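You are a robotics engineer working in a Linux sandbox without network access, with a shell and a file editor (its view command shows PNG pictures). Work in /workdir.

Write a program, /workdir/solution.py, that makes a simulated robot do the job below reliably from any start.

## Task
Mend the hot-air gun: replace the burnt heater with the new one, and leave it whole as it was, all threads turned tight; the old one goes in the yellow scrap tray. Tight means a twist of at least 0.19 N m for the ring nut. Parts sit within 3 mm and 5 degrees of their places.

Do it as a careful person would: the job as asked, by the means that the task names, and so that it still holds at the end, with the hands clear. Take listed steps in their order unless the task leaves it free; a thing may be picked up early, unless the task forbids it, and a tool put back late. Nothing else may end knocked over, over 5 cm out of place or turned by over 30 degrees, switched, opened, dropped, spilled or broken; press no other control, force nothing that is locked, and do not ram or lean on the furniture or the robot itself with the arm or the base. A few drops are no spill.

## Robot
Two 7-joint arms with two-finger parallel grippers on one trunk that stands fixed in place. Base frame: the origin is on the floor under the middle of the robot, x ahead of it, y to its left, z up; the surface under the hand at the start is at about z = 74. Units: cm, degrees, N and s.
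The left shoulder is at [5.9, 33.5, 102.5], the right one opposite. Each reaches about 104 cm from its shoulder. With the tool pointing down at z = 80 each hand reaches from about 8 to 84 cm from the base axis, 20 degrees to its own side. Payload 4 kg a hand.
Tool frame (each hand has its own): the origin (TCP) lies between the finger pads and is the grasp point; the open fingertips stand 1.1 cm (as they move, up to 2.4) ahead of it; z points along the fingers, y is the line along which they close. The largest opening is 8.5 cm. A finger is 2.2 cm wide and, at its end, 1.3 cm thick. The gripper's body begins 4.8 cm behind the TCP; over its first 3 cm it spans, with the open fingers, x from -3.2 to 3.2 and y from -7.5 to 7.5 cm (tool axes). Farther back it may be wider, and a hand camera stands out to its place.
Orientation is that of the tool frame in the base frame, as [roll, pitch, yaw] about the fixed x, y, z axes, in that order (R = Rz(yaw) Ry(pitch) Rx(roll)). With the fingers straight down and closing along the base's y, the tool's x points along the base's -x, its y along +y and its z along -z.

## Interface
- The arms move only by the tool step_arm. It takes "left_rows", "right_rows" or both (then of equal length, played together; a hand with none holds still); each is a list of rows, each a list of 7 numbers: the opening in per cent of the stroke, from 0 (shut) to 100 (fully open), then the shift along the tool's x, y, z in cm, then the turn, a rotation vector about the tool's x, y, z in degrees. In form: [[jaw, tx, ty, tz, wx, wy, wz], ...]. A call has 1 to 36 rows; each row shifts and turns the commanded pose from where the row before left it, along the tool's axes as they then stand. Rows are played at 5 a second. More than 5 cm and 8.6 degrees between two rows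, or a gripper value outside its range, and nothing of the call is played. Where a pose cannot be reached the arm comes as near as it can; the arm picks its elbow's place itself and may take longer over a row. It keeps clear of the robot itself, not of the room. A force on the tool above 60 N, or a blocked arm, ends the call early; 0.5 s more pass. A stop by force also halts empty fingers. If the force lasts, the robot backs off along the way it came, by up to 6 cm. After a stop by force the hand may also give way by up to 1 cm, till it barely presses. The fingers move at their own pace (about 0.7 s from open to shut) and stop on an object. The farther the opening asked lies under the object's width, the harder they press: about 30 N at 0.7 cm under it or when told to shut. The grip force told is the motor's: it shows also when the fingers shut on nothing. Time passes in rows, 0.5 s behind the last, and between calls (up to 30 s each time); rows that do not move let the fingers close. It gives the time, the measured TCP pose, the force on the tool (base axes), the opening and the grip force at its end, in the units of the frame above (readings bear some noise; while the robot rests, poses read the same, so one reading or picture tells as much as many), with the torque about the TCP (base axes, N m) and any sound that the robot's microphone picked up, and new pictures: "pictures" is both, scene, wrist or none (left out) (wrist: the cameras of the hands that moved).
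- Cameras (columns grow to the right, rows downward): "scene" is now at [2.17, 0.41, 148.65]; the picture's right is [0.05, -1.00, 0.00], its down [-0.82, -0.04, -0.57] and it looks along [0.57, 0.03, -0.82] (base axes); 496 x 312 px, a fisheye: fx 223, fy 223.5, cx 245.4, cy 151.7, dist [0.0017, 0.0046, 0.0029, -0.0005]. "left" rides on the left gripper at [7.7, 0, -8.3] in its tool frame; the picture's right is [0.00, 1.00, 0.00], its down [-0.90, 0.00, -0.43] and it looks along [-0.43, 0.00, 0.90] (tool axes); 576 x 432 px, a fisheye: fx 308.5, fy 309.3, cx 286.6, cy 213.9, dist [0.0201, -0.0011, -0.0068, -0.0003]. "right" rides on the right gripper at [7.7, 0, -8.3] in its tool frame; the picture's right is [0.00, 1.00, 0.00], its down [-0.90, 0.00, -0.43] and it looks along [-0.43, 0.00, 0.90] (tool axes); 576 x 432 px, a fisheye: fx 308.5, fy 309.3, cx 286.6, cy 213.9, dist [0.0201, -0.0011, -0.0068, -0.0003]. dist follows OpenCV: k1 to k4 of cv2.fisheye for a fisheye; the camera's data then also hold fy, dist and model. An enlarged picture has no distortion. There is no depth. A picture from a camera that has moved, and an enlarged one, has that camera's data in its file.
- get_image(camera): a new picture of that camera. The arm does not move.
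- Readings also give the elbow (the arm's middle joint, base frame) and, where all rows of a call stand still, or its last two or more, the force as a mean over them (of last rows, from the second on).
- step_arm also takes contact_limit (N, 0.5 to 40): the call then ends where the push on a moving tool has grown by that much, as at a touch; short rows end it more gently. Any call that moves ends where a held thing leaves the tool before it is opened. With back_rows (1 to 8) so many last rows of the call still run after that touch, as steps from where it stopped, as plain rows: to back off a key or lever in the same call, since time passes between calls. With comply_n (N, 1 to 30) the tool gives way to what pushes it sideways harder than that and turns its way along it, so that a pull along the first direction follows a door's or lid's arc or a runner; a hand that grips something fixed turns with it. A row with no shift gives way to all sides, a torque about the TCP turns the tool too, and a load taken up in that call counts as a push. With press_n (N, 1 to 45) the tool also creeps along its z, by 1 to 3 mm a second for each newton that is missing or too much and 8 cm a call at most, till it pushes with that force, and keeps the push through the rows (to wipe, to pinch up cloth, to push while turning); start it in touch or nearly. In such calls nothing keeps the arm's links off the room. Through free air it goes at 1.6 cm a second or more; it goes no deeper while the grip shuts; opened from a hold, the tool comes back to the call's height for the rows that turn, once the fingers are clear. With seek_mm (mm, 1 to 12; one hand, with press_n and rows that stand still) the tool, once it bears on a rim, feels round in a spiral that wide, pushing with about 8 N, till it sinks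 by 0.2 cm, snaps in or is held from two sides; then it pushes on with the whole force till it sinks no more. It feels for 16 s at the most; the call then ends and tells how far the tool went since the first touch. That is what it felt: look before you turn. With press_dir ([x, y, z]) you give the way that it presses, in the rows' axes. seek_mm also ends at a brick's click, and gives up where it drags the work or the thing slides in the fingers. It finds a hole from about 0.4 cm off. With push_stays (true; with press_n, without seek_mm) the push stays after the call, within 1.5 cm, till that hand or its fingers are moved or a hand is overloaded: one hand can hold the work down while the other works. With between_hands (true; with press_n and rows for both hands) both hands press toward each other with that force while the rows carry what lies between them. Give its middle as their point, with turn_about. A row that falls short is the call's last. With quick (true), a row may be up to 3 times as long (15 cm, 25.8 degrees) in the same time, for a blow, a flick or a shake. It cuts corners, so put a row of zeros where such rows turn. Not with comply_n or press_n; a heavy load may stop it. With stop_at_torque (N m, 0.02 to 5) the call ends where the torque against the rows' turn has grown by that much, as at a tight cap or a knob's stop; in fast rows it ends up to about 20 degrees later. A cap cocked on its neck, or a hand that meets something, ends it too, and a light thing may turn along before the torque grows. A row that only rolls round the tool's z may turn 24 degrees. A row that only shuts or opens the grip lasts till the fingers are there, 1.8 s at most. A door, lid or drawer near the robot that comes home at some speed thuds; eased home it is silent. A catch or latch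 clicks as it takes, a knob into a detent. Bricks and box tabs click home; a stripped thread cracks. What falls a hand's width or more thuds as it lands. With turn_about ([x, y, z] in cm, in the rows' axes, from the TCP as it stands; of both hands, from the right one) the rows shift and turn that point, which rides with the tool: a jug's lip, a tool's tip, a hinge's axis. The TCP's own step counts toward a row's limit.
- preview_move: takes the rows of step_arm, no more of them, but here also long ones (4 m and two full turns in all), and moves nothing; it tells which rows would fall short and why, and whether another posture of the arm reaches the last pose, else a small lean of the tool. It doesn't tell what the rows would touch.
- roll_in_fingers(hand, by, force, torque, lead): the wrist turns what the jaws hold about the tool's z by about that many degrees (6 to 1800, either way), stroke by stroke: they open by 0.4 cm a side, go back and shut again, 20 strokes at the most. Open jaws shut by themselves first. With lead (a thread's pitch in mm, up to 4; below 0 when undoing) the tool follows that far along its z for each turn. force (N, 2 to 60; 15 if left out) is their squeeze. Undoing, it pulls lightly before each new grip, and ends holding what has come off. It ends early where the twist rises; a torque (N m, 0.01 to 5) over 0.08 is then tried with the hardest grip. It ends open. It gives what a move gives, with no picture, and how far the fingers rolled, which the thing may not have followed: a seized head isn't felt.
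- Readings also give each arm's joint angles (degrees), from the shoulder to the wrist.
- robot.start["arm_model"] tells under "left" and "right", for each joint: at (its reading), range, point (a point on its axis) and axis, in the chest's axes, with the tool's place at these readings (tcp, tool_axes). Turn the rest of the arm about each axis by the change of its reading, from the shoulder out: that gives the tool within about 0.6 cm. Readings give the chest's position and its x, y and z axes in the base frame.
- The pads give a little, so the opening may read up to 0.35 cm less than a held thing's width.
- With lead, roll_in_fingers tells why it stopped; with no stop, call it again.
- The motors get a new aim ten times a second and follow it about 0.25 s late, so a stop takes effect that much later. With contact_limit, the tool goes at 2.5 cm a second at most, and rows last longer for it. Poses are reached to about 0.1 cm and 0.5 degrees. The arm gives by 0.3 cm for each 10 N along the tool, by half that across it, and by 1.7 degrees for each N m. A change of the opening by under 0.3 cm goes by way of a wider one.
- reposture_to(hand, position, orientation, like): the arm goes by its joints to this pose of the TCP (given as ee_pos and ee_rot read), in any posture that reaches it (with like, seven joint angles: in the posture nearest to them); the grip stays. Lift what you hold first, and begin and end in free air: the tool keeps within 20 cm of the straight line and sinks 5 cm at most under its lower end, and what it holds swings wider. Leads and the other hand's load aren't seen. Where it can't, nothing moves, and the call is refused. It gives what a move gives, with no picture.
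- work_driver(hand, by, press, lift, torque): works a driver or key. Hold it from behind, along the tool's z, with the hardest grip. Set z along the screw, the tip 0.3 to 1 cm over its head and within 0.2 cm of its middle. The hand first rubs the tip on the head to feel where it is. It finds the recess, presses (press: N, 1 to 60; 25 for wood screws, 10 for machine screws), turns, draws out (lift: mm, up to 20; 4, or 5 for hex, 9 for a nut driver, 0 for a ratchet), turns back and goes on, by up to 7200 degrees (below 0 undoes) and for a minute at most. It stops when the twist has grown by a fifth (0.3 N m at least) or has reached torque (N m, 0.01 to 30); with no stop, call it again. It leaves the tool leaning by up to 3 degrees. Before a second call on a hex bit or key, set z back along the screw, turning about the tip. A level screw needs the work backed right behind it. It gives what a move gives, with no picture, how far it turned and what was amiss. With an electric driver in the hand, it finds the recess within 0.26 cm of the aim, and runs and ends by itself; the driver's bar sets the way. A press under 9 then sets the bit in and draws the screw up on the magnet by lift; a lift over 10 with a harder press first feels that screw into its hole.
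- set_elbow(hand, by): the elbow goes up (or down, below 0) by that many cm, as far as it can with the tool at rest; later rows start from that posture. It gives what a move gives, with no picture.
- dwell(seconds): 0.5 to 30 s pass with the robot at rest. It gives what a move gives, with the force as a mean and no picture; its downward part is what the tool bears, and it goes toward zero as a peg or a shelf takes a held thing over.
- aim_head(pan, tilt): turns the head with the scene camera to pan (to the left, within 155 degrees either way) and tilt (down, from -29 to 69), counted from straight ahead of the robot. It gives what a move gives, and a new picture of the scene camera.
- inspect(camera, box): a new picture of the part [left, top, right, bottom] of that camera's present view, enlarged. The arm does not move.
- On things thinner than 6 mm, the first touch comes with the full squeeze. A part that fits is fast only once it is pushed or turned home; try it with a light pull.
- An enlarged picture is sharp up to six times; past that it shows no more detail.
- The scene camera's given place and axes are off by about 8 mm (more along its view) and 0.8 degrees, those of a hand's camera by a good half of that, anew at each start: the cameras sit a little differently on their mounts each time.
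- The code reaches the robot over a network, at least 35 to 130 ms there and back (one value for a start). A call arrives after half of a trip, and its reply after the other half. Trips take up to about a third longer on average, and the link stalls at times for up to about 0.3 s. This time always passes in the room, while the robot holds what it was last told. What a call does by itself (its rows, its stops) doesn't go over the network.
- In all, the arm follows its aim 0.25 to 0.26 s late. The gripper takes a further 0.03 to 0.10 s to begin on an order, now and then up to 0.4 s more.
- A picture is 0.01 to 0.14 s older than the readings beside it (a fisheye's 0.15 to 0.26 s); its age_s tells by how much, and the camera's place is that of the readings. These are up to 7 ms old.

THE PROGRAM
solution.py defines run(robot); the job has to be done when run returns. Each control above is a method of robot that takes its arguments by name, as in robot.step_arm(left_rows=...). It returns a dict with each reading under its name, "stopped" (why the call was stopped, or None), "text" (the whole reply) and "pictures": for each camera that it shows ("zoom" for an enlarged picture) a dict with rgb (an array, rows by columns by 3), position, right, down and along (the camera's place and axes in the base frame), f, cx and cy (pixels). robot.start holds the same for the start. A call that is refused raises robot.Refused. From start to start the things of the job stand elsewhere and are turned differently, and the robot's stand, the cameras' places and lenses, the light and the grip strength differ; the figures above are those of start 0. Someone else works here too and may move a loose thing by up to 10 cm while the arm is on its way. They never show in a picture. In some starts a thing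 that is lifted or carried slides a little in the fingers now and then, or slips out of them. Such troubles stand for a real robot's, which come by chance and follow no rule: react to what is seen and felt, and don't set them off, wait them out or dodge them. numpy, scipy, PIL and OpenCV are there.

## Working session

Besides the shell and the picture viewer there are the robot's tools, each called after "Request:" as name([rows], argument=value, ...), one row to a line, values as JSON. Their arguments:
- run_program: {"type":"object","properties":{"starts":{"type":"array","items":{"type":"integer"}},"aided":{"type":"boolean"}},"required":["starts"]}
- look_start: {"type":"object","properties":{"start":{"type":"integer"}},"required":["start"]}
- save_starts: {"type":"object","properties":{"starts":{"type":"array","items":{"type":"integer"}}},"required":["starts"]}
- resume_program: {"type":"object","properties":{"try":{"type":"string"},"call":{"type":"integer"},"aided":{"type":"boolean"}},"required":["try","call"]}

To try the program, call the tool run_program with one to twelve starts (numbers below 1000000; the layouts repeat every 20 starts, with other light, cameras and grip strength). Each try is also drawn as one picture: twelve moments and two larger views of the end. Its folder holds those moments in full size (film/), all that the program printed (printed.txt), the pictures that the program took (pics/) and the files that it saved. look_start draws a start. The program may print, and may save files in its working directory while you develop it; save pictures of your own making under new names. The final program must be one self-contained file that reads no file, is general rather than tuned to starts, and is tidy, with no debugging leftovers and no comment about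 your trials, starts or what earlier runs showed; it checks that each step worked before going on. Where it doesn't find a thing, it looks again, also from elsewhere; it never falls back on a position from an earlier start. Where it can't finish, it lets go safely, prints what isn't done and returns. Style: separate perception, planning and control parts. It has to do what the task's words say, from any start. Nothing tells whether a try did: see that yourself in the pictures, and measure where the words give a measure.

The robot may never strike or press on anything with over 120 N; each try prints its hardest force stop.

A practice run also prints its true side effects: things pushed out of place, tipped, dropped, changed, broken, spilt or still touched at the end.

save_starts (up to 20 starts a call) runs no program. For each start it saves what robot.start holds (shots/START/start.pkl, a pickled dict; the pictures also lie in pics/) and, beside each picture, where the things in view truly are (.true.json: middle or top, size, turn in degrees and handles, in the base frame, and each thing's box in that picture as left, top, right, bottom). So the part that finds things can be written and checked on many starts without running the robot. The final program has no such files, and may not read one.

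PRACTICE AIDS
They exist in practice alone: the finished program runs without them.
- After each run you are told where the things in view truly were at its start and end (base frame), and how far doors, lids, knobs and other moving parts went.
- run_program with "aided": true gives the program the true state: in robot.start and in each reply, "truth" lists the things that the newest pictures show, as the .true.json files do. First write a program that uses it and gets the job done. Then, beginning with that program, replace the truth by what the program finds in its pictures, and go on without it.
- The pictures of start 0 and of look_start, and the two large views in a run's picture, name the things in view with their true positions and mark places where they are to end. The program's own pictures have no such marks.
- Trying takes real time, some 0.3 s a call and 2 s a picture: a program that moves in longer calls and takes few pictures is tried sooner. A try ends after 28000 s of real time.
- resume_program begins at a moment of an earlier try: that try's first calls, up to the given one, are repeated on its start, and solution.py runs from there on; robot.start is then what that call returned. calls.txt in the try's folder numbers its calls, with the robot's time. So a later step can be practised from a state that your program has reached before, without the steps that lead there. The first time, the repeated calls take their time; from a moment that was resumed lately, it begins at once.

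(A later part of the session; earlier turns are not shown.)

Request:
run_program(starts=[0,4,5,18], aided=true)

```text
start 0: the program ran to its end; ended at 492 s after 220 calls; force stops 0; side effects: none; picture: runs/015_start0/film.png
truly, at the start (base frame, cm): new heater middle [45.3, 9.5, 79.2], turned -90.0 degrees; steel barrel middle [53.3, -2.5, 92.4], turned -90.0 degrees; air nozzle middle [53.3, -2.5, 97.0], turned -90.0 degrees; ring nut middle [53.3, -2.5, 89.0], turned -90.0 degrees; scrap yellow top [40.4, -0.2, 75.3], turned -38.0 degrees; hot-air gun handle middle [53.3, -2.5, 82.0], turned -90.0 degrees; yellow scrap tray middle [40.4, -0.2, 76.1], turned -38.0 degrees
truly, at the end (base frame, cm): new heater middle [53.3, -2.5, 90.7], turned -96.0 degrees; mica hood middle [53.3, -2.6, 91.7], turned -89.0 degrees; steel barrel middle [53.3, -2.5, 92.4], turned -92.0 degrees; heat shield ring middle [53.3, -2.6, 89.3], turned -106.0 degrees; air nozzle middle [53.3, -2.5, 97.0], turned -92.0 degrees; ring nut middle [53.3, -2.5, 89.0], turned 23.0 degrees; burnt heater middle [39.9, -0.5, 76.1], turned 52.0 degrees; scrap yellow top [40.4, -0.2, 75.3], turned -38.0 degrees; hot-air gun handle middle [53.3, -2.5, 82.0], turned -91.0 degrees; yellow scrap tray middle [40.4, -0.2, 76.1], turned -38.0 degrees; hot-air gun board middle [52.3, -2.5, 76.5], turned -90.0 degrees; hot-air gun leaflet middle [82.0, 16.3, 87.3], turned -83.0 degrees
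[217 488] tighten_nut 0.5 [53.52  4.93 91.84] [88. 20. -0.] q [ -2.  50.  -1.  99. -76.  74. 148.] elbow [ 38.  35. 129.]
twist 0.5 nut -0.8682042783163553 -0.78750286253225

start 4: the program ran to its end; ended at 511 s after 216 calls; force stops 0; side effects: none; picture: runs/015_start4/film.png
truly, at the start (base frame, cm): new heater middle [55.3, 9.5, 79.2], turned -90.0 degrees; steel barrel middle [63.3, -2.5, 92.4], turned -90.0 degrees; air nozzle middle [63.3, -2.5, 97.0], turned -90.0 degrees; ring nut middle [63.3, -2.5, 89.0], turned -90.0 degrees; scrap yellow top [54.7, -15.3, 75.3], turned -90.0 degrees
truly, at the end (base frame, cm): steel barrel middle [63.4, -2.5, 92.4], turned -90.0 degrees; heat shield ring middle [63.4, -2.5, 89.3], turned -89.0 degrees; air nozzle middle [63.4, -2.5, 97.0], turned -90.0 degrees; ring nut middle [63.3, -2.5, 89.0], turned 30.0 degrees; burnt heater middle [54.9, -16.5, 76.2], turned 0.0 degrees; scrap yellow top [54.7, -15.3, 75.3], turned -90.0 degrees; hot-air gun handle middle [63.3, -2.5, 82.0], turned -92.0 degrees; hot-air gun board middle [62.3, -2.5, 76.5], turned -90.0 degrees; hot-air gun leaflet middle [91.3, 19.1, 87.3], turned -89.0 degrees
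[213 507] tighten_nut 0.63 [63.55  4.88 92.11] [88. 20.  0.] q [ -4.  59.  -5.  75. -69.  76. 131.] elbow [ 42.  36. 124.]
twist 0.63 nut -0.8710064205343855 -0.7652984792814408

start 5: the program ran to its end; ended at 502 s after 240 calls; force stops 0; side effects: none; picture: runs/015_start5/film.png
truly, at the start (base frame, cm): new heater middle [45.3, 4.5, 79.2], turned -90.0 degrees; steel barrel middle [53.3, -7.5, 92.4], turned -90.0 degrees; air nozzle middle [53.3, -7.5, 97.0], turned -90.0 degrees; ring nut middle [53.3, -7.5, 89.0], turned -90.0 degrees; scrap yellow top [62.2, -6.7, 75.3], turned 81.0 degrees
truly, at the end (base frame, cm): new heater middle [53.3, -7.4, 90.7], turned -92.0 degrees; mica hood middle [53.4, -7.5, 91.7], turned -89.0 degrees; steel barrel middle [53.4, -7.5, 92.4], turned -91.0 degrees; heat shield ring middle [53.4, -7.5, 89.3], turned -91.0 degrees; air nozzle middle [53.4, -7.5, 97.0], turned -91.0 degrees; ring nut middle [53.3, -7.5, 89.0], turned 26.0 degrees; burnt heater middle [62.4, -5.3, 76.2], turned 171.0 degrees; scrap yellow top [62.2, -6.7, 75.3], turned 81.0 degrees; hot-air gun handle middle [53.3, -7.5, 82.0], turned -91.0 degrees; hot-air gun board middle [52.3, -7.5, 76.5], turned -90.0 degrees; yellow scrap tray middle [62.2, -6.7, 76.1], turned 81.0 degrees; hot-air gun leaflet middle [84.2, 16.3, 87.3], turned -100.0 degrees
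[237 498] tighten_nut 0.67 [53.75 -0.07 92.05] [88. 20. -0.] q [  7.  50.   4.  98. -83.  74. 147.] elbow [ 38.  30. 129.]
twist 0.67 nut -0.8842385885767783 -0.7893603723706235

start 18: the program ran to its end; ended at 216 s after 93 calls; force stops 0; side effects: wj barrel is still touched; picture: runs/015_start18/film.png
truly, at the start (base frame, cm): new heater middle [40.3, 9.5, 79.2], turned -90.0 degrees; steel barrel middle [48.3, -2.5, 92.4], turned -90.0 degrees; air nozzle middle [48.3, -2.5, 97.0], turned -90.0 degrees; ring nut middle [48.3, -2.5, 89.0], turned -90.0 degrees; scrap yellow top [49.7, 9.1, 75.3], turned -178.0 degrees; hot-air gun handle middle [48.3, -2.5, 82.0], turned -90.0 degrees; hot-air gun board middle [47.3, -2.5, 76.5], turned -90.0 degrees
truly, at the end (base frame, cm): new heater middle [40.3, 9.5, 79.2], turned -90.0 degrees; mica hood middle [48.3, -2.5, 95.9], turned -88.0 degrees; steel barrel middle [48.4, -2.4, 100.7], turned -89.0 degrees; heat shield ring middle [48.4, -2.4, 97.6], turned -79.0 degrees; air nozzle middle [48.4, -2.4, 105.3], turned -89.0 degrees; ring nut middle [48.4, -2.4, 97.2], turned 27.0 degrees; burnt heater middle [48.3, -2.5, 90.7], turned -89.0 degrees; scrap yellow top [49.7, 9.1, 75.3], turned -178.0 degrees; hot-air gun handle middle [48.3, -2.5, 82.0], turned -89.0 degrees; hot-air gun board middle [47.3, -2.5, 76.5], turned -90.0 degrees; yellow scrap tray middle [49.7, 9.1, 76.1], turned -178.0 degrees; hot-air gun leaflet middle [75.7, 18.1, 87.3], turned -97.0 degrees
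[93 216]   held barrel q 0.94 grip [-0.28  0.03 -0.02] slid [-0.19  0.02 -0.04] err [ 0.11 -0.04  0.04] tilt 0.4/0
Not done: there is no room on the mat for the barrel
```

```bash
cd /workdir; cut -c1-210 runs/015_start0/log.txt | sed 's/  */ /g'; echo; tail -12 runs/015_start18/log.txt | cut -c1-250 | sed 's/  */ /g'
```

```text
[4 3] see steel barrel q 0.78 off [ 0.47 -0.05 -0.44] err [ 1.65 -1.37 -0.29] tilt 0.5/0
[7 12] see steel barrel q 0.96 off [-1.67 1.81 0.59] err [-0.48 0.47 0.74] tilt 0.5/0
[9 16] see steel barrel q 0.93 off [-0.06 -0.65 0.03] err [-0.49 -0.19 0.76] tilt 0.5/0
[12 20] see steel barrel q 0.93 off [ 0.36 -0.66 0.13] err [-0.1 -0.48 0.88] tilt 0.5/0
[15 25] see steel barrel q 0.96 off [-0.18 0.37 -0.07] err [-0.52 0.3 0.72] tilt 0.5/0
[17 27] see steel barrel q 0.90 off [-0.13 0.48 -0.14] err [-0.51 0.51 0.63] tilt 0.4/0
[19 27] see new heater q 0.96 off [-0.06 -0.16 -0.3 ] err [-0.06 -0.02 -0.23] tilt 0.3/0
[19 27] survey mount [-0.38 0.21 0.74 0.6 -0.35 0.52] neck [53.22 -2.46 88.67] tray [40.78 -0.16 74.98] 142 leaflet (np.float64(20.9), -174) usual 88 swing (56, 106) nut -0.79
[72 188] undo_nut [53.33 5.03 92.25] [88. 20. 0.] q [ -5. 50. -6. 99. -74. 71. 147.] elbow [ 38. 36. 130.]
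[74 190] see steel barrel q 0.95 off [ 0.01 -0.08 -0.03] err [-0.07 -0. 0.09] tilt 0.6/0
[76 196] take [53.16 -2.52 93.38] [88. 20. 0.] q [ 2. 49. -9. 98. -80. 65. 144.] elbow [ 38. 32. 130.]
[79 197] ribs 253.2284946236559
[79 197] ribs 252.90102827763496
[81 200] held barrel q 0.94 grip [-0.17 0.01 -0.02] slid [-0.03 -0.01 -0.05] err [0.02 0.01 0.02] tilt 0.5/0
[83 204] held barrel q 0.92 grip [-0.17 0.01 -0.02] slid [-0. -0. -0.] err [ 0.02 0.02 -0. ] tilt 0.5/0
[85 208] !step_arm row 9 contact was asked; the commanded pose now lies on the row's line, as far along as the tool got [54.73, 8.08, 79.66] [0.7, 0.1, 0.1] 2.68
[85 208] lower -0.06618433677911639 [54.73 8.08 79.66] [88. 20. 0.] q [ -8. 66. -5. 93. -73. 70. 157.] elbow [ 44. 39. 120.]
[88 211] see steel barrel q 0.92 off [-0.01 0.03 -0.02] err [0. 0.01 0.1 ] tilt 0.6/0
[88 211] park [54.82 14.72 82.19] [88. 20. 0.] q [-14. 64. -2. 92. -67. 76. 154.] elbow [ 42. 42. 121.]
[90 214] see mica hood q 0.98 off [ 0.01 -0.04 -0.08] err [-0.07 0. -0.01] tilt 0.2/0
[92 220] take [53.41 -2.53 92.95] [88. 20. 0.] q [ 2. 50. -9. 98. -80. 65. 144.] elbow [ 38. 32. 130.]
[94 222] held mica hood q 0.88 grip [-0.01 0.02 -0.04] slid [-0.03 0.01 0.03] err [-0.05 -0.02 -0.07] tilt 0.5/0
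[96 228] held mica hood q 0.92 grip [ 0.01 0.01 -0.06] slid [ 0.02 -0.01 -0.01] err [0.03 0.03 0.02] tilt 0.6/0
[98 231] !step_arm row 7 contact was asked; the commanded pose now lies on the row's line, as far along as the tool got [62.22, 11.01, 79.26] [-0.4, -0.1, 1.0] 2.15
[98 231] lower -0.0838183299676416 [62.22 11.01 79.26] [88. 20. 0.] q [ -9. 72. -4. 74. -69. 76. 145.] elbow [ 45. 40. 116.]
[101 234] see mica hood q 0.99 off [-0.06 -0.11 -0.07] err [-0.04 -0.06 -0. ] tilt 0.2/0
[101 234] park [62.37 17.49 81.74] [88. 20. 0.] q [-14. 70. -2. 72. -64. 82. 142.] elbow [ 44. 43. 117.]
[103 237] see burnt heater q 1.00 off [ 0.06 -0.21 -0.15] err [-0.03 -0.14 -0.08] tilt 0.4/0
[105 242] take [53.17 -1.92 93.03] [88. 20. 0.] q [ 1. 50. -10. 99. -79. 64. 145.] elbow [ 38. 33. 130.]
[107 244] held burnt heater q 0.87 grip [-0.1 0.04 0.78] slid [-0.01 0.01 0.11] err [-0.11 -0.14 -0.14] tilt 1.4/0
[108 244] !preview_move every row is in reach 
[110 252] held burnt heater q 0.86 grip [-0.1 0.04 0.81] slid [0.01 0.03 0.05] err [-0.2 0.14 -0.23] tilt 78.3/80
[113 260] !step_arm row 11 contact was asked; the commanded pose now lies on the row's line, as far along as the tool got [41.97, -1.55, 77.87] [0.0, -0.1, 0.1] 1.7
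[113 260] lower 0.4763214963968636 [41.97 -1.55 77.87] [141. 100. 0.] q [ 58. 52. 27. 84. -24. 61. 14.] elbow [ 24. 5. 129.]
[116 264] discard [41.78 -1.46 91.99] [142. 100. 0.] q [ 60. 41. 30. 76. -19. 78. 10.] elbow [ 21. 10. 134.]
[118 268] see hot-air gun handle q 0.87 off [-0. -0.01 -0.08] err [-0.06 0.02 -0.01] tilt 0.2/0
[118 268] sight_neck [53.22 -2.47 88.59] [53.62 3.98 95.31] [88. 20. 0.] q [ -8. 47. -13. 98. -70. 67. 141.] elbow [ 37. 38. 131.]
[120 271] see new heater q 0.96 off [-0.02 -0.11 0.19] err [-0.08 -0.12 -0.04] tilt 0.4/0
[122 277] take [45.18 9.36 81.19] [88. 20. 0.] q [-16. 62. -12. 112. -73. 62. 170.] elbow [ 41. 44. 122.]
[124 278] held new heater q 0.94 grip [ 0.01 0.01 -0.18] slid [-0.06 -0.05 -0.17] err [-0. 0.08 -0. ] tilt 0.5/0
[126 282] held new heater q 0.91 grip [ 0. 0.01 -0.18] slid [-0.01 -0.01 -0.01] err [ 0.01 -0.02 -0.05] tilt 0.6/0
[128 286] !step_arm row 10 contact was asked; the commanded pose now lies on the row's line, as far along as the tool got [53.2, -2.66, 92.67] [0.9, -0.2, 0.9] 1.65
[128 286] lower -0.13495358015845227 [53.2 -2.66 92.67] [88. 20. 0.] q [ -3. 51. -17. 98. -76. 59. 144.] elbow [ 39. 35. 129.]
[131 289] see new heater q 0.91 off [-0.07 -0.14 -0.09] err [-0.05 -0.09 -0.02] tilt 0.4/0
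[131 289] fit [53.16 -2.61 86.78] [53.37 3.97 95.07] [88. 20. -0.] q [-10. 48. -15. 99. -70. 66. 141.] elbow [ 37. 39. 131.]
[133 292] see mica hood q 0.99 off [ 0.02 0.02 -0.06] err [-0.02 -0.04 -0.07] tilt 0.2/0
[135 299] take [62.27 10.91 79.28] [88. 20. 0.] q [-12. 72. -10. 74. -63. 72. 143.] elbow [ 45. 42. 115.]
[137 300] held mica hood q 0.91 grip [-0.03 0.02 -0.13] slid [ 0.04 0.01 -0.08] err [-0.03 0.01 -0.08] tilt 0.3/0
[139 305] held mica hood q 0.90 grip [-0.04 0.01 -0.12] slid [-0.01 -0. 0.01] err [-0.06 0.03 -0.06] tilt 0.3/0
[141 311] !step_arm row 21 contact was asked; the commanded pose now lies on the row's line, as far along as the tool got [53.13, -2.81, 92.98] [-0.5, 0.6, 1.0] 2.17
[141 311] lower -0.08950536737314962 [53.13 -2.81 92.98] [88. 20. -0.] q [ -3. 51. -17. 98. -76. 59. 143.] elbow [ 38. 35. 129.]
[144 314] see mica hood q 0.98 off [ 0.01 -0.03 -0.08] err [-0.04 -0.04 -0.01] tilt 0.2/0
[144 314] fit [53.17 -2.65 88.59] [53.37 3.88 95.28] [88. 20. -0.] q [-10. 47. -15. 99. -70. 66. 141.] elbow [ 36. 39. 131.]
[146 317] see steel barrel q 0.91 off [-0.03 -0. -0.04] err [-0.03 0. 0.06] tilt 0.5/0
[148 323] take [54.81 7.94 79.59] [88. 20. -0.] q [-12. 67. -12. 92. -69. 64. 155.] elbow [ 44. 42. 119.]
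[150 324] held barrel q 0.93 grip [-0.16 0.01 -0.21] slid [-0.03 0.01 -0.09] err [0.01 0.07 0.07] tilt 0.5/0
[152 328] held barrel q 0.91 grip [-0.16 0.01 -0.21] slid [-0. -0. 0.] err [0.01 0.04 0.04] tilt 0.4/0
[154 334] !step_arm row 17 contact was asked; the commanded pose now lies on the row's line, as far along as the tool got [53.17, -2.99, 95.42] [0.3, -0.5, -1.2] 2.67
[154 334] lower 2.0726283179234173 [53.17 -2.99 95.42] [88. 20. -0.] q [ -3. 48. -18. 98. -75. 59. 140.] elbow [ 37. 35. 131.]
[155 336] !step_arm row 8 contact was asked; the commanded pose now lies on the row's line, as far along as the tool got [53.19, -2.84, 93.29] [0.2, 0.8, 0.2] 2.67
[155 336] lower -0.05737168207657817 [53.19 -2.84 93.29] [88. 20. -0.] q [ -3. 50. -18. 98. -76. 58. 143.] elbow [ 38. 35. 129.]
[158 339] see steel barrel q 0.97 off [ 0.01 -0. -0.03] err [-0.03 -0.01 0.09] tilt 0.5/0
[158 339] fit [53.18 -2.65 88.64] [53.29 3.84 95.8 ] [88. 20. -0.] q [-10. 47. -16. 99. -70. 65. 140.] elbow [ 36. 39. 131.]
[204 471] !step_arm row 5 the torque grew by the amount asked [53.18, -2.79, 89.29] [1.5, -0.9, 0.7] 4.17
[207 477] !step_arm row 3 the torque grew by the amount asked [53.26, -2.69, 89.36] [0.1, 0.5, -0.3] 4.14
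[210 481] !step_arm row 2 the torque grew by the amount asked [53.25, -2.73, 89.35] [0.9, -1.7, 0.9] 4.15
[217 488] tighten_nut 0.5 [53.52 4.93 91.84] [88. 20. -0.] q [ -2. 50. -1. 99. -76. 74. 148.] elbow [ 38. 35. 129.]
twist 0.5 nut -0.8682042783163553 -0.78750286253225

[12 20] see steel barrel q 0.92 off [-0.22 -0.1 0.01] err [-0.23 0.05 0.75] tilt 0.2/0
[15 25] see steel barrel q 0.93 off [ 0.09 0.45 -0.26] err [0. 0.57 0.48] tilt 0.1/0
[17 27] see steel barrel q 0.93 off [ 0.13 0.42 -0.43] err [0.05 0.66 0.25] tilt 0.3/0
[19 27] see new heater q 0.97 off [ 0.06 -0.01 -0.21] err [ 0.03 -0.05 -0.2 ] tilt 0.2/0
[19 27] survey mount [-0.03 -0.22 0.59 0.39 -0.1 -0.18] neck [48.36 -2.47 88.61] tray [49.57 8.84 74.85] 2 leaflet (np.float64(15.6), 175) usual 85 swing (56, 96) nut -0.75
[84 205] undo_nut [48.82 5.02 92.08] [85. 20. -0.] q [-28. 58. -43. 104. -51. 47. 137.] elbow [ 37. 50. 125.]
[86 206] see steel barrel q 0.95 off [ 0.03 -0.13 0.06] err [ 0.08 -0.06 0.13] tilt 0.6/0
[88 212] take [48.24 -2.58 93.37] [85. 20. 0.] q [-21. 58. -48. 104. -56. 39. 136.] elbow [ 39. 46. 125.]
[91 214] ribs 307.95616113744074
[91 214] ribs 307.75400457665904
[93 216] held barrel q 0.94 grip [-0.28 0.03 -0.02] slid [-0.19 0.02 -0.04] err [ 0.11 -0.04 0.04] tilt 0.4/0
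Not done: there is no room on the mat for the barrel
```

View /workdir/runs/015_start18/film.png

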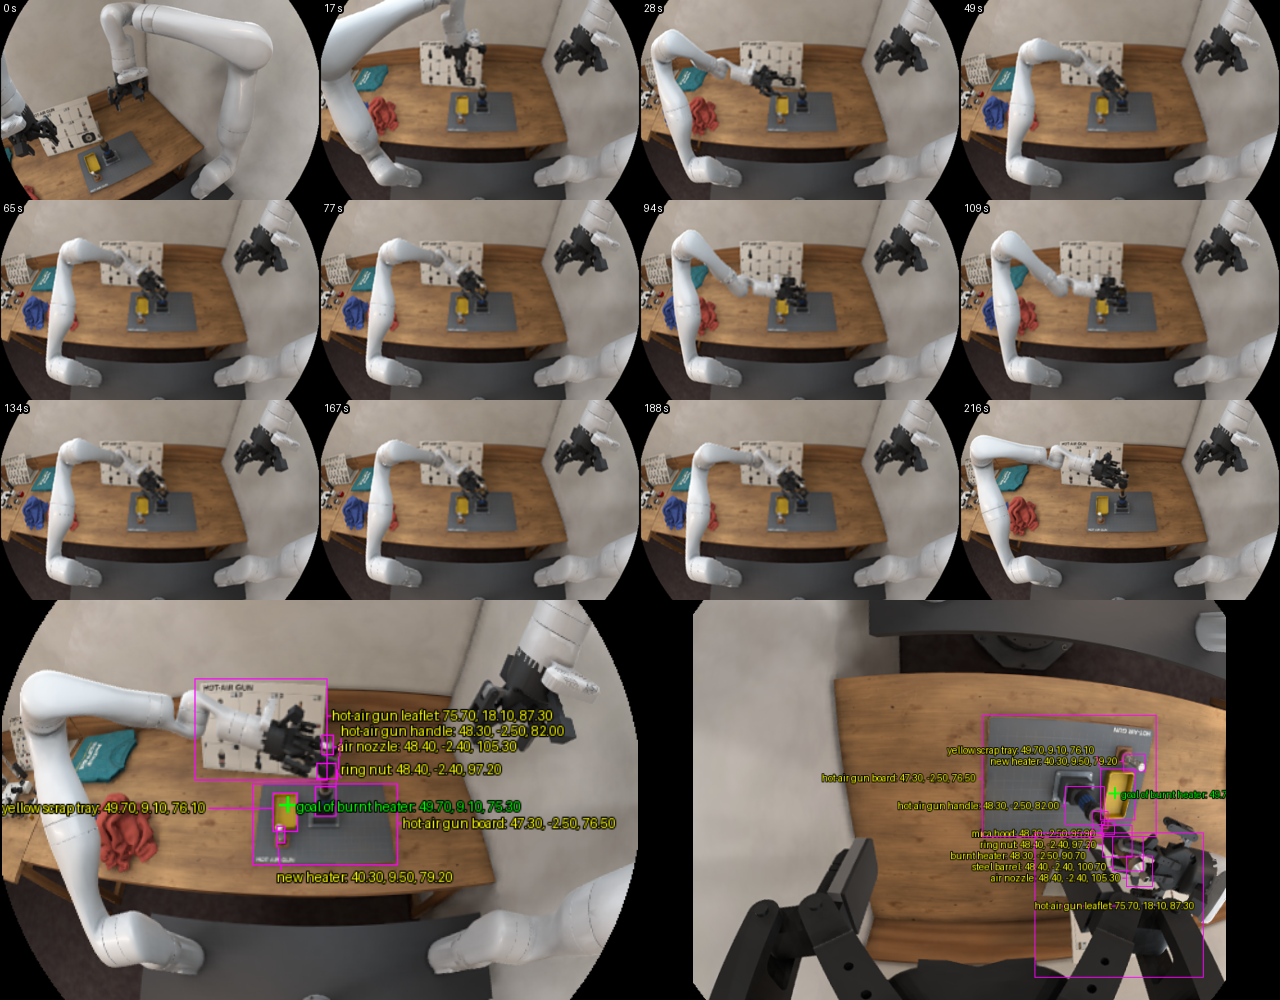

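```bash
cd /workdir && ls && wc -l src/*.py dev/*.py && cat build.sh && cat src/10_geometry.py src/20_shapes.py
```

```text
__pycache__
build.sh
dev
m.png
m2.png
pics
runs
shots
solution.py
src
start0
    86 src/10_geometry.py
    89 src/20_shapes.py
   225 src/30_vision.py
   112 src/35_scene.py
   304 src/40_planning.py
   126 src/50_control.py
   361 src/60_job.py
    81 dev/base.py
    46 dev/ctl.py
    13 dev/data.py
     8 dev/e1.py
    13 dev/e10.py
    27 dev/e11.py
    15 dev/e2.py
    16 dev/e3.py
    15 dev/e4.py
    36 dev/e5.py
    12 dev/e6.py
    18 dev/e7.py
    29 dev/e8.py
    55 dev/e9.py
    51 dev/hooks.py
    30 dev/kin.py
    18 dev/lib.py
    14 dev/mont.py
    19 dev/t_cal.py
    14 dev/t_cal2.py
    29 dev/t_plan.py
    39 dev/t_prof.py
    16 dev/t_prof2.py
    11 dev/t_sweep.py
    24 dev/t_tray.py
  1952 total
#!/bin/bash
cd /workdir; if [ "$1" = dev ]; then cat src/*.py dev/hooks.py > solution.py; else cat src/*.py > solution.py; fi; python3 -m py_compile solution.py
"""Mend a hot-air gun: take it apart, swap the burnt heater for the new one, put it together again.

The left hand does the work and holds every part from the side, with its camera on top.
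Lengths are in cm, angles in degrees, forces in N.
"""
import itertools

import cv2
import numpy as np
from scipy.optimize import least_squares
from scipy.spatial.transform import Rotation

# ======================================================================================
# Geometry
# ======================================================================================
UP = np.array([0.0, 0.0, 1.0])
FLAT = np.array([1.0, 1.0, 0.0])
FINGERS_DOWN = np.diag([-1.0, 1.0, -1.0])


class Failure(Exception):
    """A step that could not be brought to its end."""


def turn(vector):
    """The rotation matrix of a rotation vector in degrees."""
    return Rotation.from_rotvec(np.asarray(vector, float), degrees=True).as_matrix()


def turn_between(start, end):
    """The rotation vector, in the axes of start, that takes start to end."""
    return Rotation.from_matrix(start.T @ end).as_rotvec(degrees=True)


def unit(vector):
    return vector / (np.linalg.norm(vector, axis=-1, keepdims=True) + 1e-12)


def bearing(vector):
    return float(np.degrees(np.arctan2(vector[1], vector[0])))


def towards(azimuth):
    return np.array([np.cos(np.radians(azimuth)), np.sin(np.radians(azimuth)), 0.0])


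def attitude(azimuth, dip, bank=0.0):
    """Tool axes of a hand that comes from that azimuth and points down by dip, camera on top."""
    return turn([0, 0, azimuth]) @ turn([bank, 0, 0]) @ turn([0, 90 - dip, 0]) @ FINGERS_DOWN


def attitude_angles(R):
    """The azimuth (from -30 to 330, so that the wrist never winds up), dip and bank of these tool axes."""
    azimuth, bank, pitch = Rotation.from_matrix(R @ FINGERS_DOWN).as_euler("ZXY", degrees=True)
    return np.array([(azimuth + 30) % 360 - 30, 90 - pitch, bank])


class Pose:
    """A frame: its origin p and the matrix R of its axes. A part has its origin at its foot, z along its axis."""

    def __init__(self, p, R=None):
        self.p = np.array(p, float)
        self.R = np.eye(3) if R is None else np.array(R, float)

    def __matmul__(self, other):
        return Pose(self.p + self.R @ other.p, self.R @ other.R)

    def inverse(self):
        return Pose(-self.R.T @ self.p, self.R.T)

    def outward(self, points):
        return np.asarray(points) @ self.R.T + self.p

    def inward(self, points):
        return (np.asarray(points) - self.p) @ self.R

    def shifted(self, shift):
        return Pose(self.p + shift, self.R)

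    def along(self, length):
        """The point that far along the z axis."""
        return self.p + length * self.R[:, 2]

    @property
    def lean(self):
        return float(np.degrees(np.arccos(np.clip(self.R[2, 2], -1, 1))))


# ======================================================================================
# Perception: shapes of the parts
# ======================================================================================
def circle(radius, height, centre=(0.0, 0.0), spacing=0.14):
    """Points and tangents of a level circle."""
    a = np.linspace(0, 2 * np.pi, max(8, int(2 * np.pi * radius / spacing)), endpoint=False)
    points = np.stack([centre[0] + radius * np.cos(a), centre[1] + radius * np.sin(a), 0 * a + height], 1)
    return points, np.stack([-np.sin(a), np.cos(a), 0 * a], 1)


class Lathed:
    """A part that is round about its axis.

    hull: (height, radius) from foot to top; rims: (height, radius) of circles that show;
    flanks: (height, radius, height, radius) of walls whose outline shows;
    holes: (height, pitch radius, radius) of the six holes in its top.
    """
    spins = (0,)

    def __init__(self, hull, rims, flanks, holes=None):
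        self.hull, self.rims, self.flanks, self.holes = np.array(hull, float), rims, flanks, holes
        self.height, self.radius = self.hull[-1, 0], self.hull[:, 1].max()
        self.middle = (self.hull[0, 0] + self.height) / 2
        if holes:
            self.spins = range(0, 60, 10)

    def contains(self, points):
        radius = np.interp(points[..., 2], *self.hull.T, left=0, right=0)
        return np.hypot(points[..., 0], points[..., 1]) < radius - 0.04

    def outline(self, eye, marks=True):
        """Points and tangents of the edges that show from the eye, in the part's frame; marks: with the holes."""
        pieces = [circle(radius, height) for height, radius in self.rims]
        if self.holes and marks:
            height, pitch, radius = self.holes
            pieces += [circle(radius, height, pitch * towards(a)) for a in range(0, 360, 60)]
        for h0, r0, h1, r1 in self.flanks:
            cosine = (r0 + (r1 - r0) * (eye[2] - h0) / (h1 - h0)) / (np.hypot(*eye[:2]) + 1e-9)
            for side in (-1, 1) if abs(cosine) < 0.95 else ():
                out = towards(bearing(eye) + side * np.degrees(np.arccos(cosine)))
                low, high = r0 * out + h0 * UP, r1 * out + h1 * UP
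                count = max(2, int(np.linalg.norm(np.cross(high - low, unit(eye - high))) / 0.14))
                pieces.append((np.linspace(low, high, count), np.tile(unit(high - low), (count, 1))))
        points, tangents = (np.concatenate(column) for column in zip(*pieces))
        rays = points[:, None] + unit(eye - points)[:, None] * np.geomspace(0.15, 16, 36)[:, None]
        shown = ~self.contains(rays).any(1)
        return points[shown], tangents[shown]


class TrayShape:
    """The scrap tray; x runs along its length."""
    half, height, middle, floor = np.array([6.0, 3.5]), 2.4, 1.2, 0.4
    spins = (0,)

    def outline(self, eye, marks=True):
        points, tangents = [], []
        for along, across in ((0, 1), (1, 0)):
            for side in (-1, 1):
                facing = side * eye[across] > self.half[across]
                for t in np.arange(0.8 - self.half[along], self.half[along] - 0.7, 0.4):
                    point = np.array([0.0, 0.0, 0.0 if facing else self.height])
                    point[along], point[across] = t, side * (self.half[across] - 0.3 * facing)
                    points.append(point)
                    tangents.append(np.eye(3)[along])
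        return np.array(points), np.array(tangents)


NECK_HEIGHT = 13.7      # top of the handle's neck over the mat
SOCKET_DEPTH = 1.8      # how deep a heater sits in the neck
RACK_HEIGHT = 0.4       # foot of the new heater over the mat
NUT_HANG = 1.0          # how far the loose nut hangs under the barrel's foot
NUT_TRAVEL = 0.6        # the nut's way from loose to tight
THREAD_PITCH = 0.2

BARREL = Lathed(hull=[(0, 1.35), (7.78, 1.35), (8.7, 0.52), (10.2, 0.52)],
                rims=[(10.2, 0.52), (10.2, 0.42), (8.7, 0.52), (7.78, 1.35), (6.46, 1.35), (4.75, 1.35)],
                flanks=[(3.0, 1.35, 7.7, 1.35), (7.78, 1.35, 8.7, 0.52), (8.8, 0.52, 10.15, 0.52)])
NEW_HEATER = Lathed(hull=[(0, 0.85), (7.8, 0.85)], rims=[(7.68, 0.86)],
                    flanks=[(2.2, 0.85, 7.7, 0.85)], holes=(7.8, 0.45, 0.1))
BURNT_HEATER = Lathed(hull=[(0, 0.85), (7.8, 0.85)], rims=[(7.68, 0.86)],
                      flanks=[(2.2, 0.85, 7.7, 0.85)], holes=(7.8, 0.45, 0.1))
HOOD = Lathed(hull=[(0, 1.1), (6.2, 1.1)], rims=[(6.1, 1.08)],
              flanks=[(0.1, 1.1, 6.0, 1.1)], holes=(6.2, 0.62, 0.17))
NECK = Lathed(hull=[(-2.5, 1.95), (-1.2, 1.95), (-1.2, 1.6), (0, 1.6)], rims=[(0, 1.6), (0, 1.0), (-1.2, 1.95)], flanks=[])
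NUT = Lathed(hull=[(0, 2.1), (2.3, 2.1), (2.7, 1.7), (2.7, 1.35), (9, 1.35)], rims=[(2.7, 1.45), (0, 2.0)],
             flanks=[(0.2, 2.12, 2.2, 2.12), (2.3, 2.05, 2.7, 1.75)])
TRAY = TrayShape()
```

```bash
cd /workdir && cat src/30_vision.py src/35_scene.py
```

```text
# ======================================================================================
# Perception: cameras and edge fitting
# ======================================================================================
class View:
    """A picture and its camera. mount (shift, turn; in the camera's axes) corrects the camera's given place."""

    def __init__(self, picture, mount=np.zeros(6)):
        self.picture, self.rgb = picture, picture.get("rgb")
        axes = np.array([picture["right"], picture["down"], picture["along"]], float).T
        self.given = Pose(picture["position"], Rotation.from_matrix(axes).as_matrix())
        self.eye = self.given @ Pose(mount[:3], turn(mount[3:]))
        self.focal = np.array([picture["f"], picture.get("fy", picture["f"])], float)
        self.centre = np.array([picture["cx"], picture["cy"]], float)
        self.bend = np.array(picture["dist"], float) if picture.get("model") == "fisheye" else None

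    def project(self, points):
        q = self.eye.inward(points)
        if self.bend is None:
            return q[..., :2] / np.maximum(q[..., 2:], 1e-3) * self.focal + self.centre
        off_axis = np.hypot(q[..., 0], q[..., 1]) + 1e-12
        angle = np.arctan2(off_axis, q[..., 2])
        bent = angle * np.polyval([*self.bend[::-1], 1], np.minimum(angle, 1.6) ** 2)
        return q[..., :2] * (bent / off_axis)[..., None] * self.focal + self.centre

    def cast(self, pixels, height):
        """Where the rays through these pixels meet the level plane at that height."""
        q = (np.asarray(pixels, float) - self.centre) / self.focal
        depth = np.ones(q.shape[:-1])
        if self.bend is not None:
            bent = np.hypot(q[..., 0], q[..., 1]) + 1e-12
            angle = bent
            for _ in range(4):
                angle = bent / np.polyval([*self.bend[::-1], 1], angle ** 2)
            q, depth = q * (np.sin(angle) / bent)[..., None], np.cos(angle)
        rays = np.concatenate([q, depth[..., None]], -1) @ self.eye.R.T
        return self.eye.p + rays * ((height - self.eye.p[2]) / np.minimum(rays[..., 2:], -1e-3))

    def scale(self, point):
        """Pixels for each cm at that point."""
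        ray = unit(point - self.eye.p)
        across = unit(np.cross(ray, self.eye.R[:, 1]))
        return float(np.linalg.norm(self.project(point + 0.1 * across) - self.project(point)) / 0.1)

    def shows(self, pixels, margin=2):
        return np.all((pixels > margin) & (pixels < np.array(self.rgb.shape[1::-1]) - 1 - margin), -1)


def sample(image, pixels):
    """The image's values at these pixels, zero outside it."""
    grid = np.asarray(pixels, np.float32).reshape(-1, pixels.shape[-2], 2)
    values = cv2.remap(image, grid, None, cv2.INTER_LINEAR, borderMode=cv2.BORDER_CONSTANT)
    return values.reshape(pixels.shape[:-1] + image.shape[2:])


def edge_field(image, blur, faint):
    """For each pixel the edge's strength times the cosine and the sine of twice its direction.

    With faint, the strength levels off at 1 for steps well over that contrast.
    """
    smooth = cv2.GaussianBlur(image, (0, 0), max(blur, 0.5))
    gain = max(blur, 0.8) * 2.5 / 8
    gx, gy = (cv2.Sobel(smooth, cv2.CV_32F, *order) * gain for order in ((1, 0), (0, 1)))
    xx, yy, xy = (gx * gx).sum(2), (gy * gy).sum(2), (gx * gy).sum(2)
    field = np.dstack([xx - yy, 2 * xy])
    return field / (xx + yy + faint ** 2)[..., None] if faint else field


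def doubled(normals):
    return np.stack([normals[..., 0] ** 2 - normals[..., 1] ** 2, 2 * normals[..., 0] * normals[..., 1]], -1)


def balanced(normals):
    """Doubled normals, weighted so that every direction counts alike and a mere straight line scores low."""
    twice = doubled(normals)
    weights = 1 / (3 + np.exp(8 * (twice @ twice.T - 1)).sum(1))
    return twice * (weights / (weights.sum() + 0.3))[:, None]


def lattice(reach, step):
    """Offsets on a grid of three dimensions."""
    ticks = [np.arange(-int(r / s + 0.5), int(r / s + 0.5) + 1) * s for r, s in zip(reach, step)]
    return np.stack(np.meshgrid(*ticks, indexing="ij"), -1).reshape(-1, 3)


def nudged(pose, change, pivot, axes=np.eye(3)):
    """The pose shifted by change[:3] and turned by change[3:] about its point at height pivot, in those axes."""
    R = turn(axes @ change[3:6]) @ pose.R
    return Pose(pose.along(pivot) + axes @ change[:3] - pivot * R[:, 2], R)


class Sighting:
    """One shape, matched to the edges in one view."""

    def __init__(self, view, shape, pose, image=None):
        self.view, self.shape, self.pose = view, shape, pose
        self.image = np.log(view.rgb.astype(np.float32) + 12) if image is None else image
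        self.scale = view.scale(pose.along(shape.middle))
        self.quality = 0.0

    def outline(self, pose, marks=True):
        """The shape's edge points, their pixels and the edges' normals in the picture."""
        points, tangents = self.shape.outline(pose.inward(self.view.eye.p), marks)
        pixels = self.view.project(pose.outward(points))
        course = unit(self.view.project(pose.outward(points + 0.01 * tangents)) - pixels)
        return points, pixels, course[:, ::-1] * [1, -1]

    def search(self, offsets, step, turns=(np.zeros(3),), pivot=0.0):
        """Moves the pose to the offset, turn and spin at which the outline lies best on edges."""
        field = edge_field(self.image, 0.7 * step * self.scale, 0.06)

        def scores(pose, shifts, marks=True):
            points, _, normals = self.outline(pose, marks)
            if not len(points):
                return np.zeros(len(shifts))
            pixels = self.view.project(pose.outward(points) + shifts[:, None])
            return (sample(field, pixels) * balanced(normals)).sum((1, 2))

        trials = []
        for change in turns:
            pose = nudged(self.pose, np.r_[0, 0, 0, change], pivot)
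            batches = np.array_split(offsets, 1 + len(offsets) // 2000)
            score = np.concatenate([scores(pose, batch, marks=False) for batch in batches])
            best = offsets[np.argsort(-score)[:150]]
            for spin in self.shape.spins:
                spun = Pose(pose.p, pose.R @ turn([0, 0, spin]))
                score = scores(spun, best)
                trials.append((score.max(), spun.shifted(best[score.argmax()])))
        score, self.pose = max(trials, key=lambda trial: trial[0])
        return score

    def match(self, field, reach):
        """Pairs each point of the outline with the best edge across it within reach."""
        points, pixels, normals = self.outline(self.pose)
        self.expected = max(len(points), 1)
        steps = np.linspace(-1, 1, 21) * max(reach * self.scale, 2.0)
        probes = pixels[:, None] + normals[:, None] * steps[:, None]
        values = sample(field, probes) if len(points) else np.zeros((0, 21, 2))
        across = (values * doubled(normals)[:, None]).sum(2)
        strength = np.sqrt(np.maximum(across, 0))
        left, here, right = strength[:, :-2], strength[:, 1:-1], strength[:, 2:]
        aligned = across[:, 1:-1] > 0.6 * np.linalg.norm(values[:, 1:-1], axis=2)
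        merit = np.where((here >= left) & (here > right) & aligned & (here > 0.035), np.sqrt(here), 0)
        merit = merit * (1 - 0.6 * (steps[1:-1] / steps[-1]) ** 2)
        row, best = np.arange(len(points)), merit.argmax(1)
        a, b, c = left[row, best], here[row, best], right[row, best]
        offset = steps[best + 1] + (steps[1] - steps[0]) * 0.5 * (a - c) / np.minimum(a - 2 * b + c, -1e-6)
        keep = (merit[row, best] > 0) & self.view.shows(pixels, 3)
        self.points, self.normals = points[keep], normals[keep]
        self.edges = (pixels + normals * offset[:, None])[keep]

    def misses(self, pose, view=None):
        """How far, in cm, the matched edges lie from the outline at that pose."""
        pixels = (view or self.view).project(pose.outward(self.points))
        return ((pixels - self.edges) * self.normals).sum(1) / self.scale

    def refine(self, spread, axes=np.eye(3), pivot=0.0, prior=None, grain=0.02):
        """Fits the pose to the edges. spread: how far it may stray from the prior (three shifts, three turns)."""
        prior = prior or self.pose
        grain = max(grain, 0.4 / self.scale)
        field = edge_field(self.image, grain * self.scale, 0)
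        spread = np.asarray(spread, float)
        for reach in (8, 5, 3, 3):
            self.match(field, reach * grain)
            if len(self.points) < 12:
                return self
            start = self.pose
            lean = np.degrees(np.cross(prior.R[:, 2], start.R[:, 2]))
            strayed = np.r_[(start.along(pivot) - prior.along(pivot)) @ axes, lean @ axes]

            def errors(change):
                miss = self.misses(nudged(start, change, pivot, axes)) / (grain * reach / 3)
                return np.r_[softened(miss), (strayed + change) / spread]

            self.pose = nudged(start, least_squares(errors, np.zeros(6), max_nfev=12).x, pivot, axes)
        self.quality = float((np.abs(self.misses(self.pose)) < 1.6 * grain).sum() / self.expected)
        return self


def softened(misses):
    """Residuals whose squares give Cauchy's loss, so that stray edges count little."""
    return 0.5 * np.sign(misses) * np.sqrt(np.log1p(misses ** 2))


def calibrate(groups):
    """Finds the hand camera's true mount from upright things, each seen from several sides.

    groups: for each thing its sightings. Gives the mount and each thing's foot.
    """
    def errors(x):
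        parts = [x[:3] / 0.6, x[3:6] / 0.8]
        for sightings, foot in zip(groups, x[6:].reshape(-1, 3)):
            for s in sightings:
                pose = Pose(foot, turn([0, 0, bearing(s.pose.R[:, 0])]))
                parts.append(softened(s.misses(pose, View(s.view.picture, x[:6])) / grain))
        return np.concatenate(parts)

    x = np.r_[np.zeros(6), np.ravel([np.median([s.pose.p for s in group], 0) for group in groups])]
    for grain in (0.5, 0.1, 0.03):
        x = least_squares(errors, x, max_nfev=20).x
    return x[:6], x[6:].reshape(-1, 3)


def sweep(view, shape, centre, reach, count=4, tile=5.0, step=0.16):
    """The likeliest places of an upright shape whose foot is level with centre and within reach of it."""
    probe = Sighting(view, shape, Pose(centre))
    offsets = lattice((tile / 2, tile / 2, 0), (step, step, 1))
    fields, found = {}, []
    for middle in centre + lattice((reach, reach, 0), (tile, tile, 1)):
        top = middle + shape.height * UP
        if not view.shows(view.project(top), -10) or view.eye.inward(top)[2] < 3:
            continue
        level = int(round(2 * np.log2(max(0.6 * step * view.scale(top), 0.5))))
        if level not in fields:
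            fields[level] = edge_field(probe.image, 2 ** (level / 2), 0.06)
        points, _, normals = probe.outline(Pose(middle), marks=False)
        pixels = view.project(points + middle + offsets[:, None])
        score = (sample(fields[level], pixels) * balanced(normals)).sum((1, 2))
        found.append((score.max(), middle + offsets[score.argmax()]))
    places = []
    for _, place in sorted(found, key=lambda pair: -pair[0]):
        if len(places) < count and all(np.linalg.norm(place - other) > 1.5 for other in places):
            places.append(place)
    return places


# ======================================================================================
# Perception: the things on the bench
# ======================================================================================
GOOD_FIT = 0.55     # the share of an outline that has to lie on edges


def sight_upright(view, shape, foot, reach, depth=0.5, step=0.1, lean=0.7):
    """Fits an upright shape whose foot is within reach of that place (along the line of sight: within depth)."""
    sighting = Sighting(view, shape, Pose(foot))
    ray = unit(sighting.pose.along(shape.middle) - view.eye.p)
    across = unit(np.cross(ray, view.eye.R[:, 1]))
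    basis = np.array([across, np.cross(ray, across), ray])
    sighting.search(lattice((reach, reach, depth), (step, step, 0.6)) @ basis, step)
    return sighting.refine([1, 1, 1, lean, lean, 30], pivot=shape.middle)


class GroundMap:
    """A view redrawn as seen from straight above, true for one height."""
    cell = 0.25

    def __init__(self, view, centre, reach=34.0):
        ticks = np.arange(-reach, reach, self.cell)
        self.corner = np.asarray(centre[:2]) - reach
        self.points = centre + np.stack([*np.meshgrid(ticks, ticks), np.zeros((len(ticks),) * 2)], -1)
        pixels = view.project(self.points)
        self.seen = view.shows(pixels)
        self.colour = sample(np.log(cv2.GaussianBlur(view.rgb.astype(np.float32), (0, 0), 1) + 12), pixels)
        self.distance = np.linalg.norm(self.points - centre, axis=2)

    def cleaned(self, mask, close, clear):
        """The mask with gaps up to close cm filled and specks up to clear cm taken out."""
        mask = (mask & self.seen).astype(np.uint8)
        for operation, size in ((cv2.MORPH_CLOSE, close), (cv2.MORPH_OPEN, clear)):
            kernel = cv2.getStructuringElement(cv2.MORPH_ELLIPSE, (2 * int(size / self.cell / 2) + 1,) * 2)
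            mask = cv2.morphologyEx(mask, operation, kernel)
        return mask

    def patches(self, mask, least):
        """The corner points of the hull of each patch of at least that many cm2, the largest first."""
        contours = cv2.findContours(mask, cv2.RETR_EXTERNAL, cv2.CHAIN_APPROX_SIMPLE)[0]
        contours = sorted((c for c in contours if cv2.contourArea(c) * self.cell ** 2 > least), key=cv2.contourArea)
        return [(cv2.convexHull(c)[:, 0] * self.cell + self.corner).astype(np.float32) for c in contours[::-1]]


def find_mat_and_leaflet(view, centre):
    """The corners of the mat round the gun's foot, and the foot line of the leaflet; None for what doesn't show.

    The line is a pose whose x axis points away from the leaflet.
    """
    ground = GroundMap(view, centre)
    usual = np.median(ground.colour[ground.seen & (ground.distance > 6) & (ground.distance < 13)], 0)
    difference = ground.colour - usual
    light = difference.mean(2)
    tint = np.linalg.norm(difference - light[..., None], axis=2)
    pieces = ground.patches(ground.cleaned((tint < 0.1) & (np.abs(light) < 0.3), 0.5, 1.5), 60)
    pieces = [piece for piece in pieces if cv2.pointPolygonTest(piece, tuple(map(float, centre[:2])), True) > -8]
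    mat = cv2.boxPoints(cv2.minAreaRect(np.concatenate(pieces))) if pieces else None
    sheets = ground.patches(ground.cleaned(ground.cleaned((tint < 0.25) & (light > 0.35), 0.5, 1.0), 3.0, 3.0), 80)
    if not sheets:
        return mat, None
    corners = cv2.approxPolyDP(sheets[0], 1.0, True)[:, 0] @ np.eye(2, 3) + centre[2] * UP
    sides = np.roll(corners, -1, 0) - corners
    outward = unit(np.cross(sides, UP))
    outward *= np.sign(((corners - corners.mean(0)) * outward).sum(1))[:, None]
    best = np.argmax(np.linalg.norm(sides, axis=1) * ((centre - corners) * outward).sum(1))
    return mat, Pose(corners[best], turn([0, 0, bearing(outward[best])]))


def yellowness(rgb):
    """How yellow each pixel is, from 0 (wood, mat, metal) to 1 (the tray)."""
    red, green, blue = np.moveaxis(np.log(cv2.GaussianBlur(rgb.astype(np.float32), (0, 0), 0.7) + 12), -1, 0)
    return np.clip((green - blue - np.maximum(red - green, 0.15) - 0.3) / 0.35, 0, 1)


def find_tray(view, centre):
    """The tray's sighting, or None. centre lies on the mat."""
    yellow = yellowness(view.rgb)
    ground = GroundMap(view, centre + (TRAY.height - 0.5) * UP)
    mask = ground.cleaned(sample(yellow, view.project(ground.points)) > 0.5, 1.5, 1.0)
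    best = None
    for patch in ground.patches(mask, 10)[:3]:
        guess = Pose([*cv2.minAreaRect(patch)[0], centre[2]])
        sighting = Sighting(view, TRAY, guess, image=np.dstack([yellow, yellow]))
        sighting.search(lattice((4.5, 4.5, 0), (0.3, 0.3, 1)), 0.45, turns=[UP * a for a in range(0, 180, 5)])
        sighting.refine([1, 1, 0.1, 0.5, 0.5, 30], grain=0.1)
        if best is None or sighting.quality > best.quality:
            best = sighting
    return best if best and best.quality > 0.45 else None


def sight_held(view, tool, part, held):
    """Fits a part between the fingers. It can slide along the pads and turn about the line in which they close."""
    best = None
    for reach, swings in ((0.4, [0]), (2.0, range(-36, 37, 6))):
        sighting = Sighting(view, part.shape, tool @ held)
        offsets = lattice((reach, 0.1, reach), (0.1, 0.1, 0.1)) @ tool.R.T
        sighting.search(offsets, 0.1, turns=[swing * tool.R[:, 1] for swing in swings], pivot=part.grip)
        sighting.refine([1, 0.1, 1, 0.5, 6, 0.5], axes=tool.R, pivot=part.grip)
        if best is None or sighting.quality > best.quality:
            best = sighting
        if best.quality > 0.7:
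            break
    return best


def ribs_row(view):
    """The mean row of the handle's blue ribs in an enlarged picture, or None if they don't show."""
    colour = np.log(cv2.GaussianBlur(view.rgb.astype(np.float32), (0, 0), 1.5) + 12)
    rows = np.nonzero(colour[..., 2] - colour[..., 0] > 0.55)[0]
    return float(np.mean(rows)) if len(rows) > 60 else None
```

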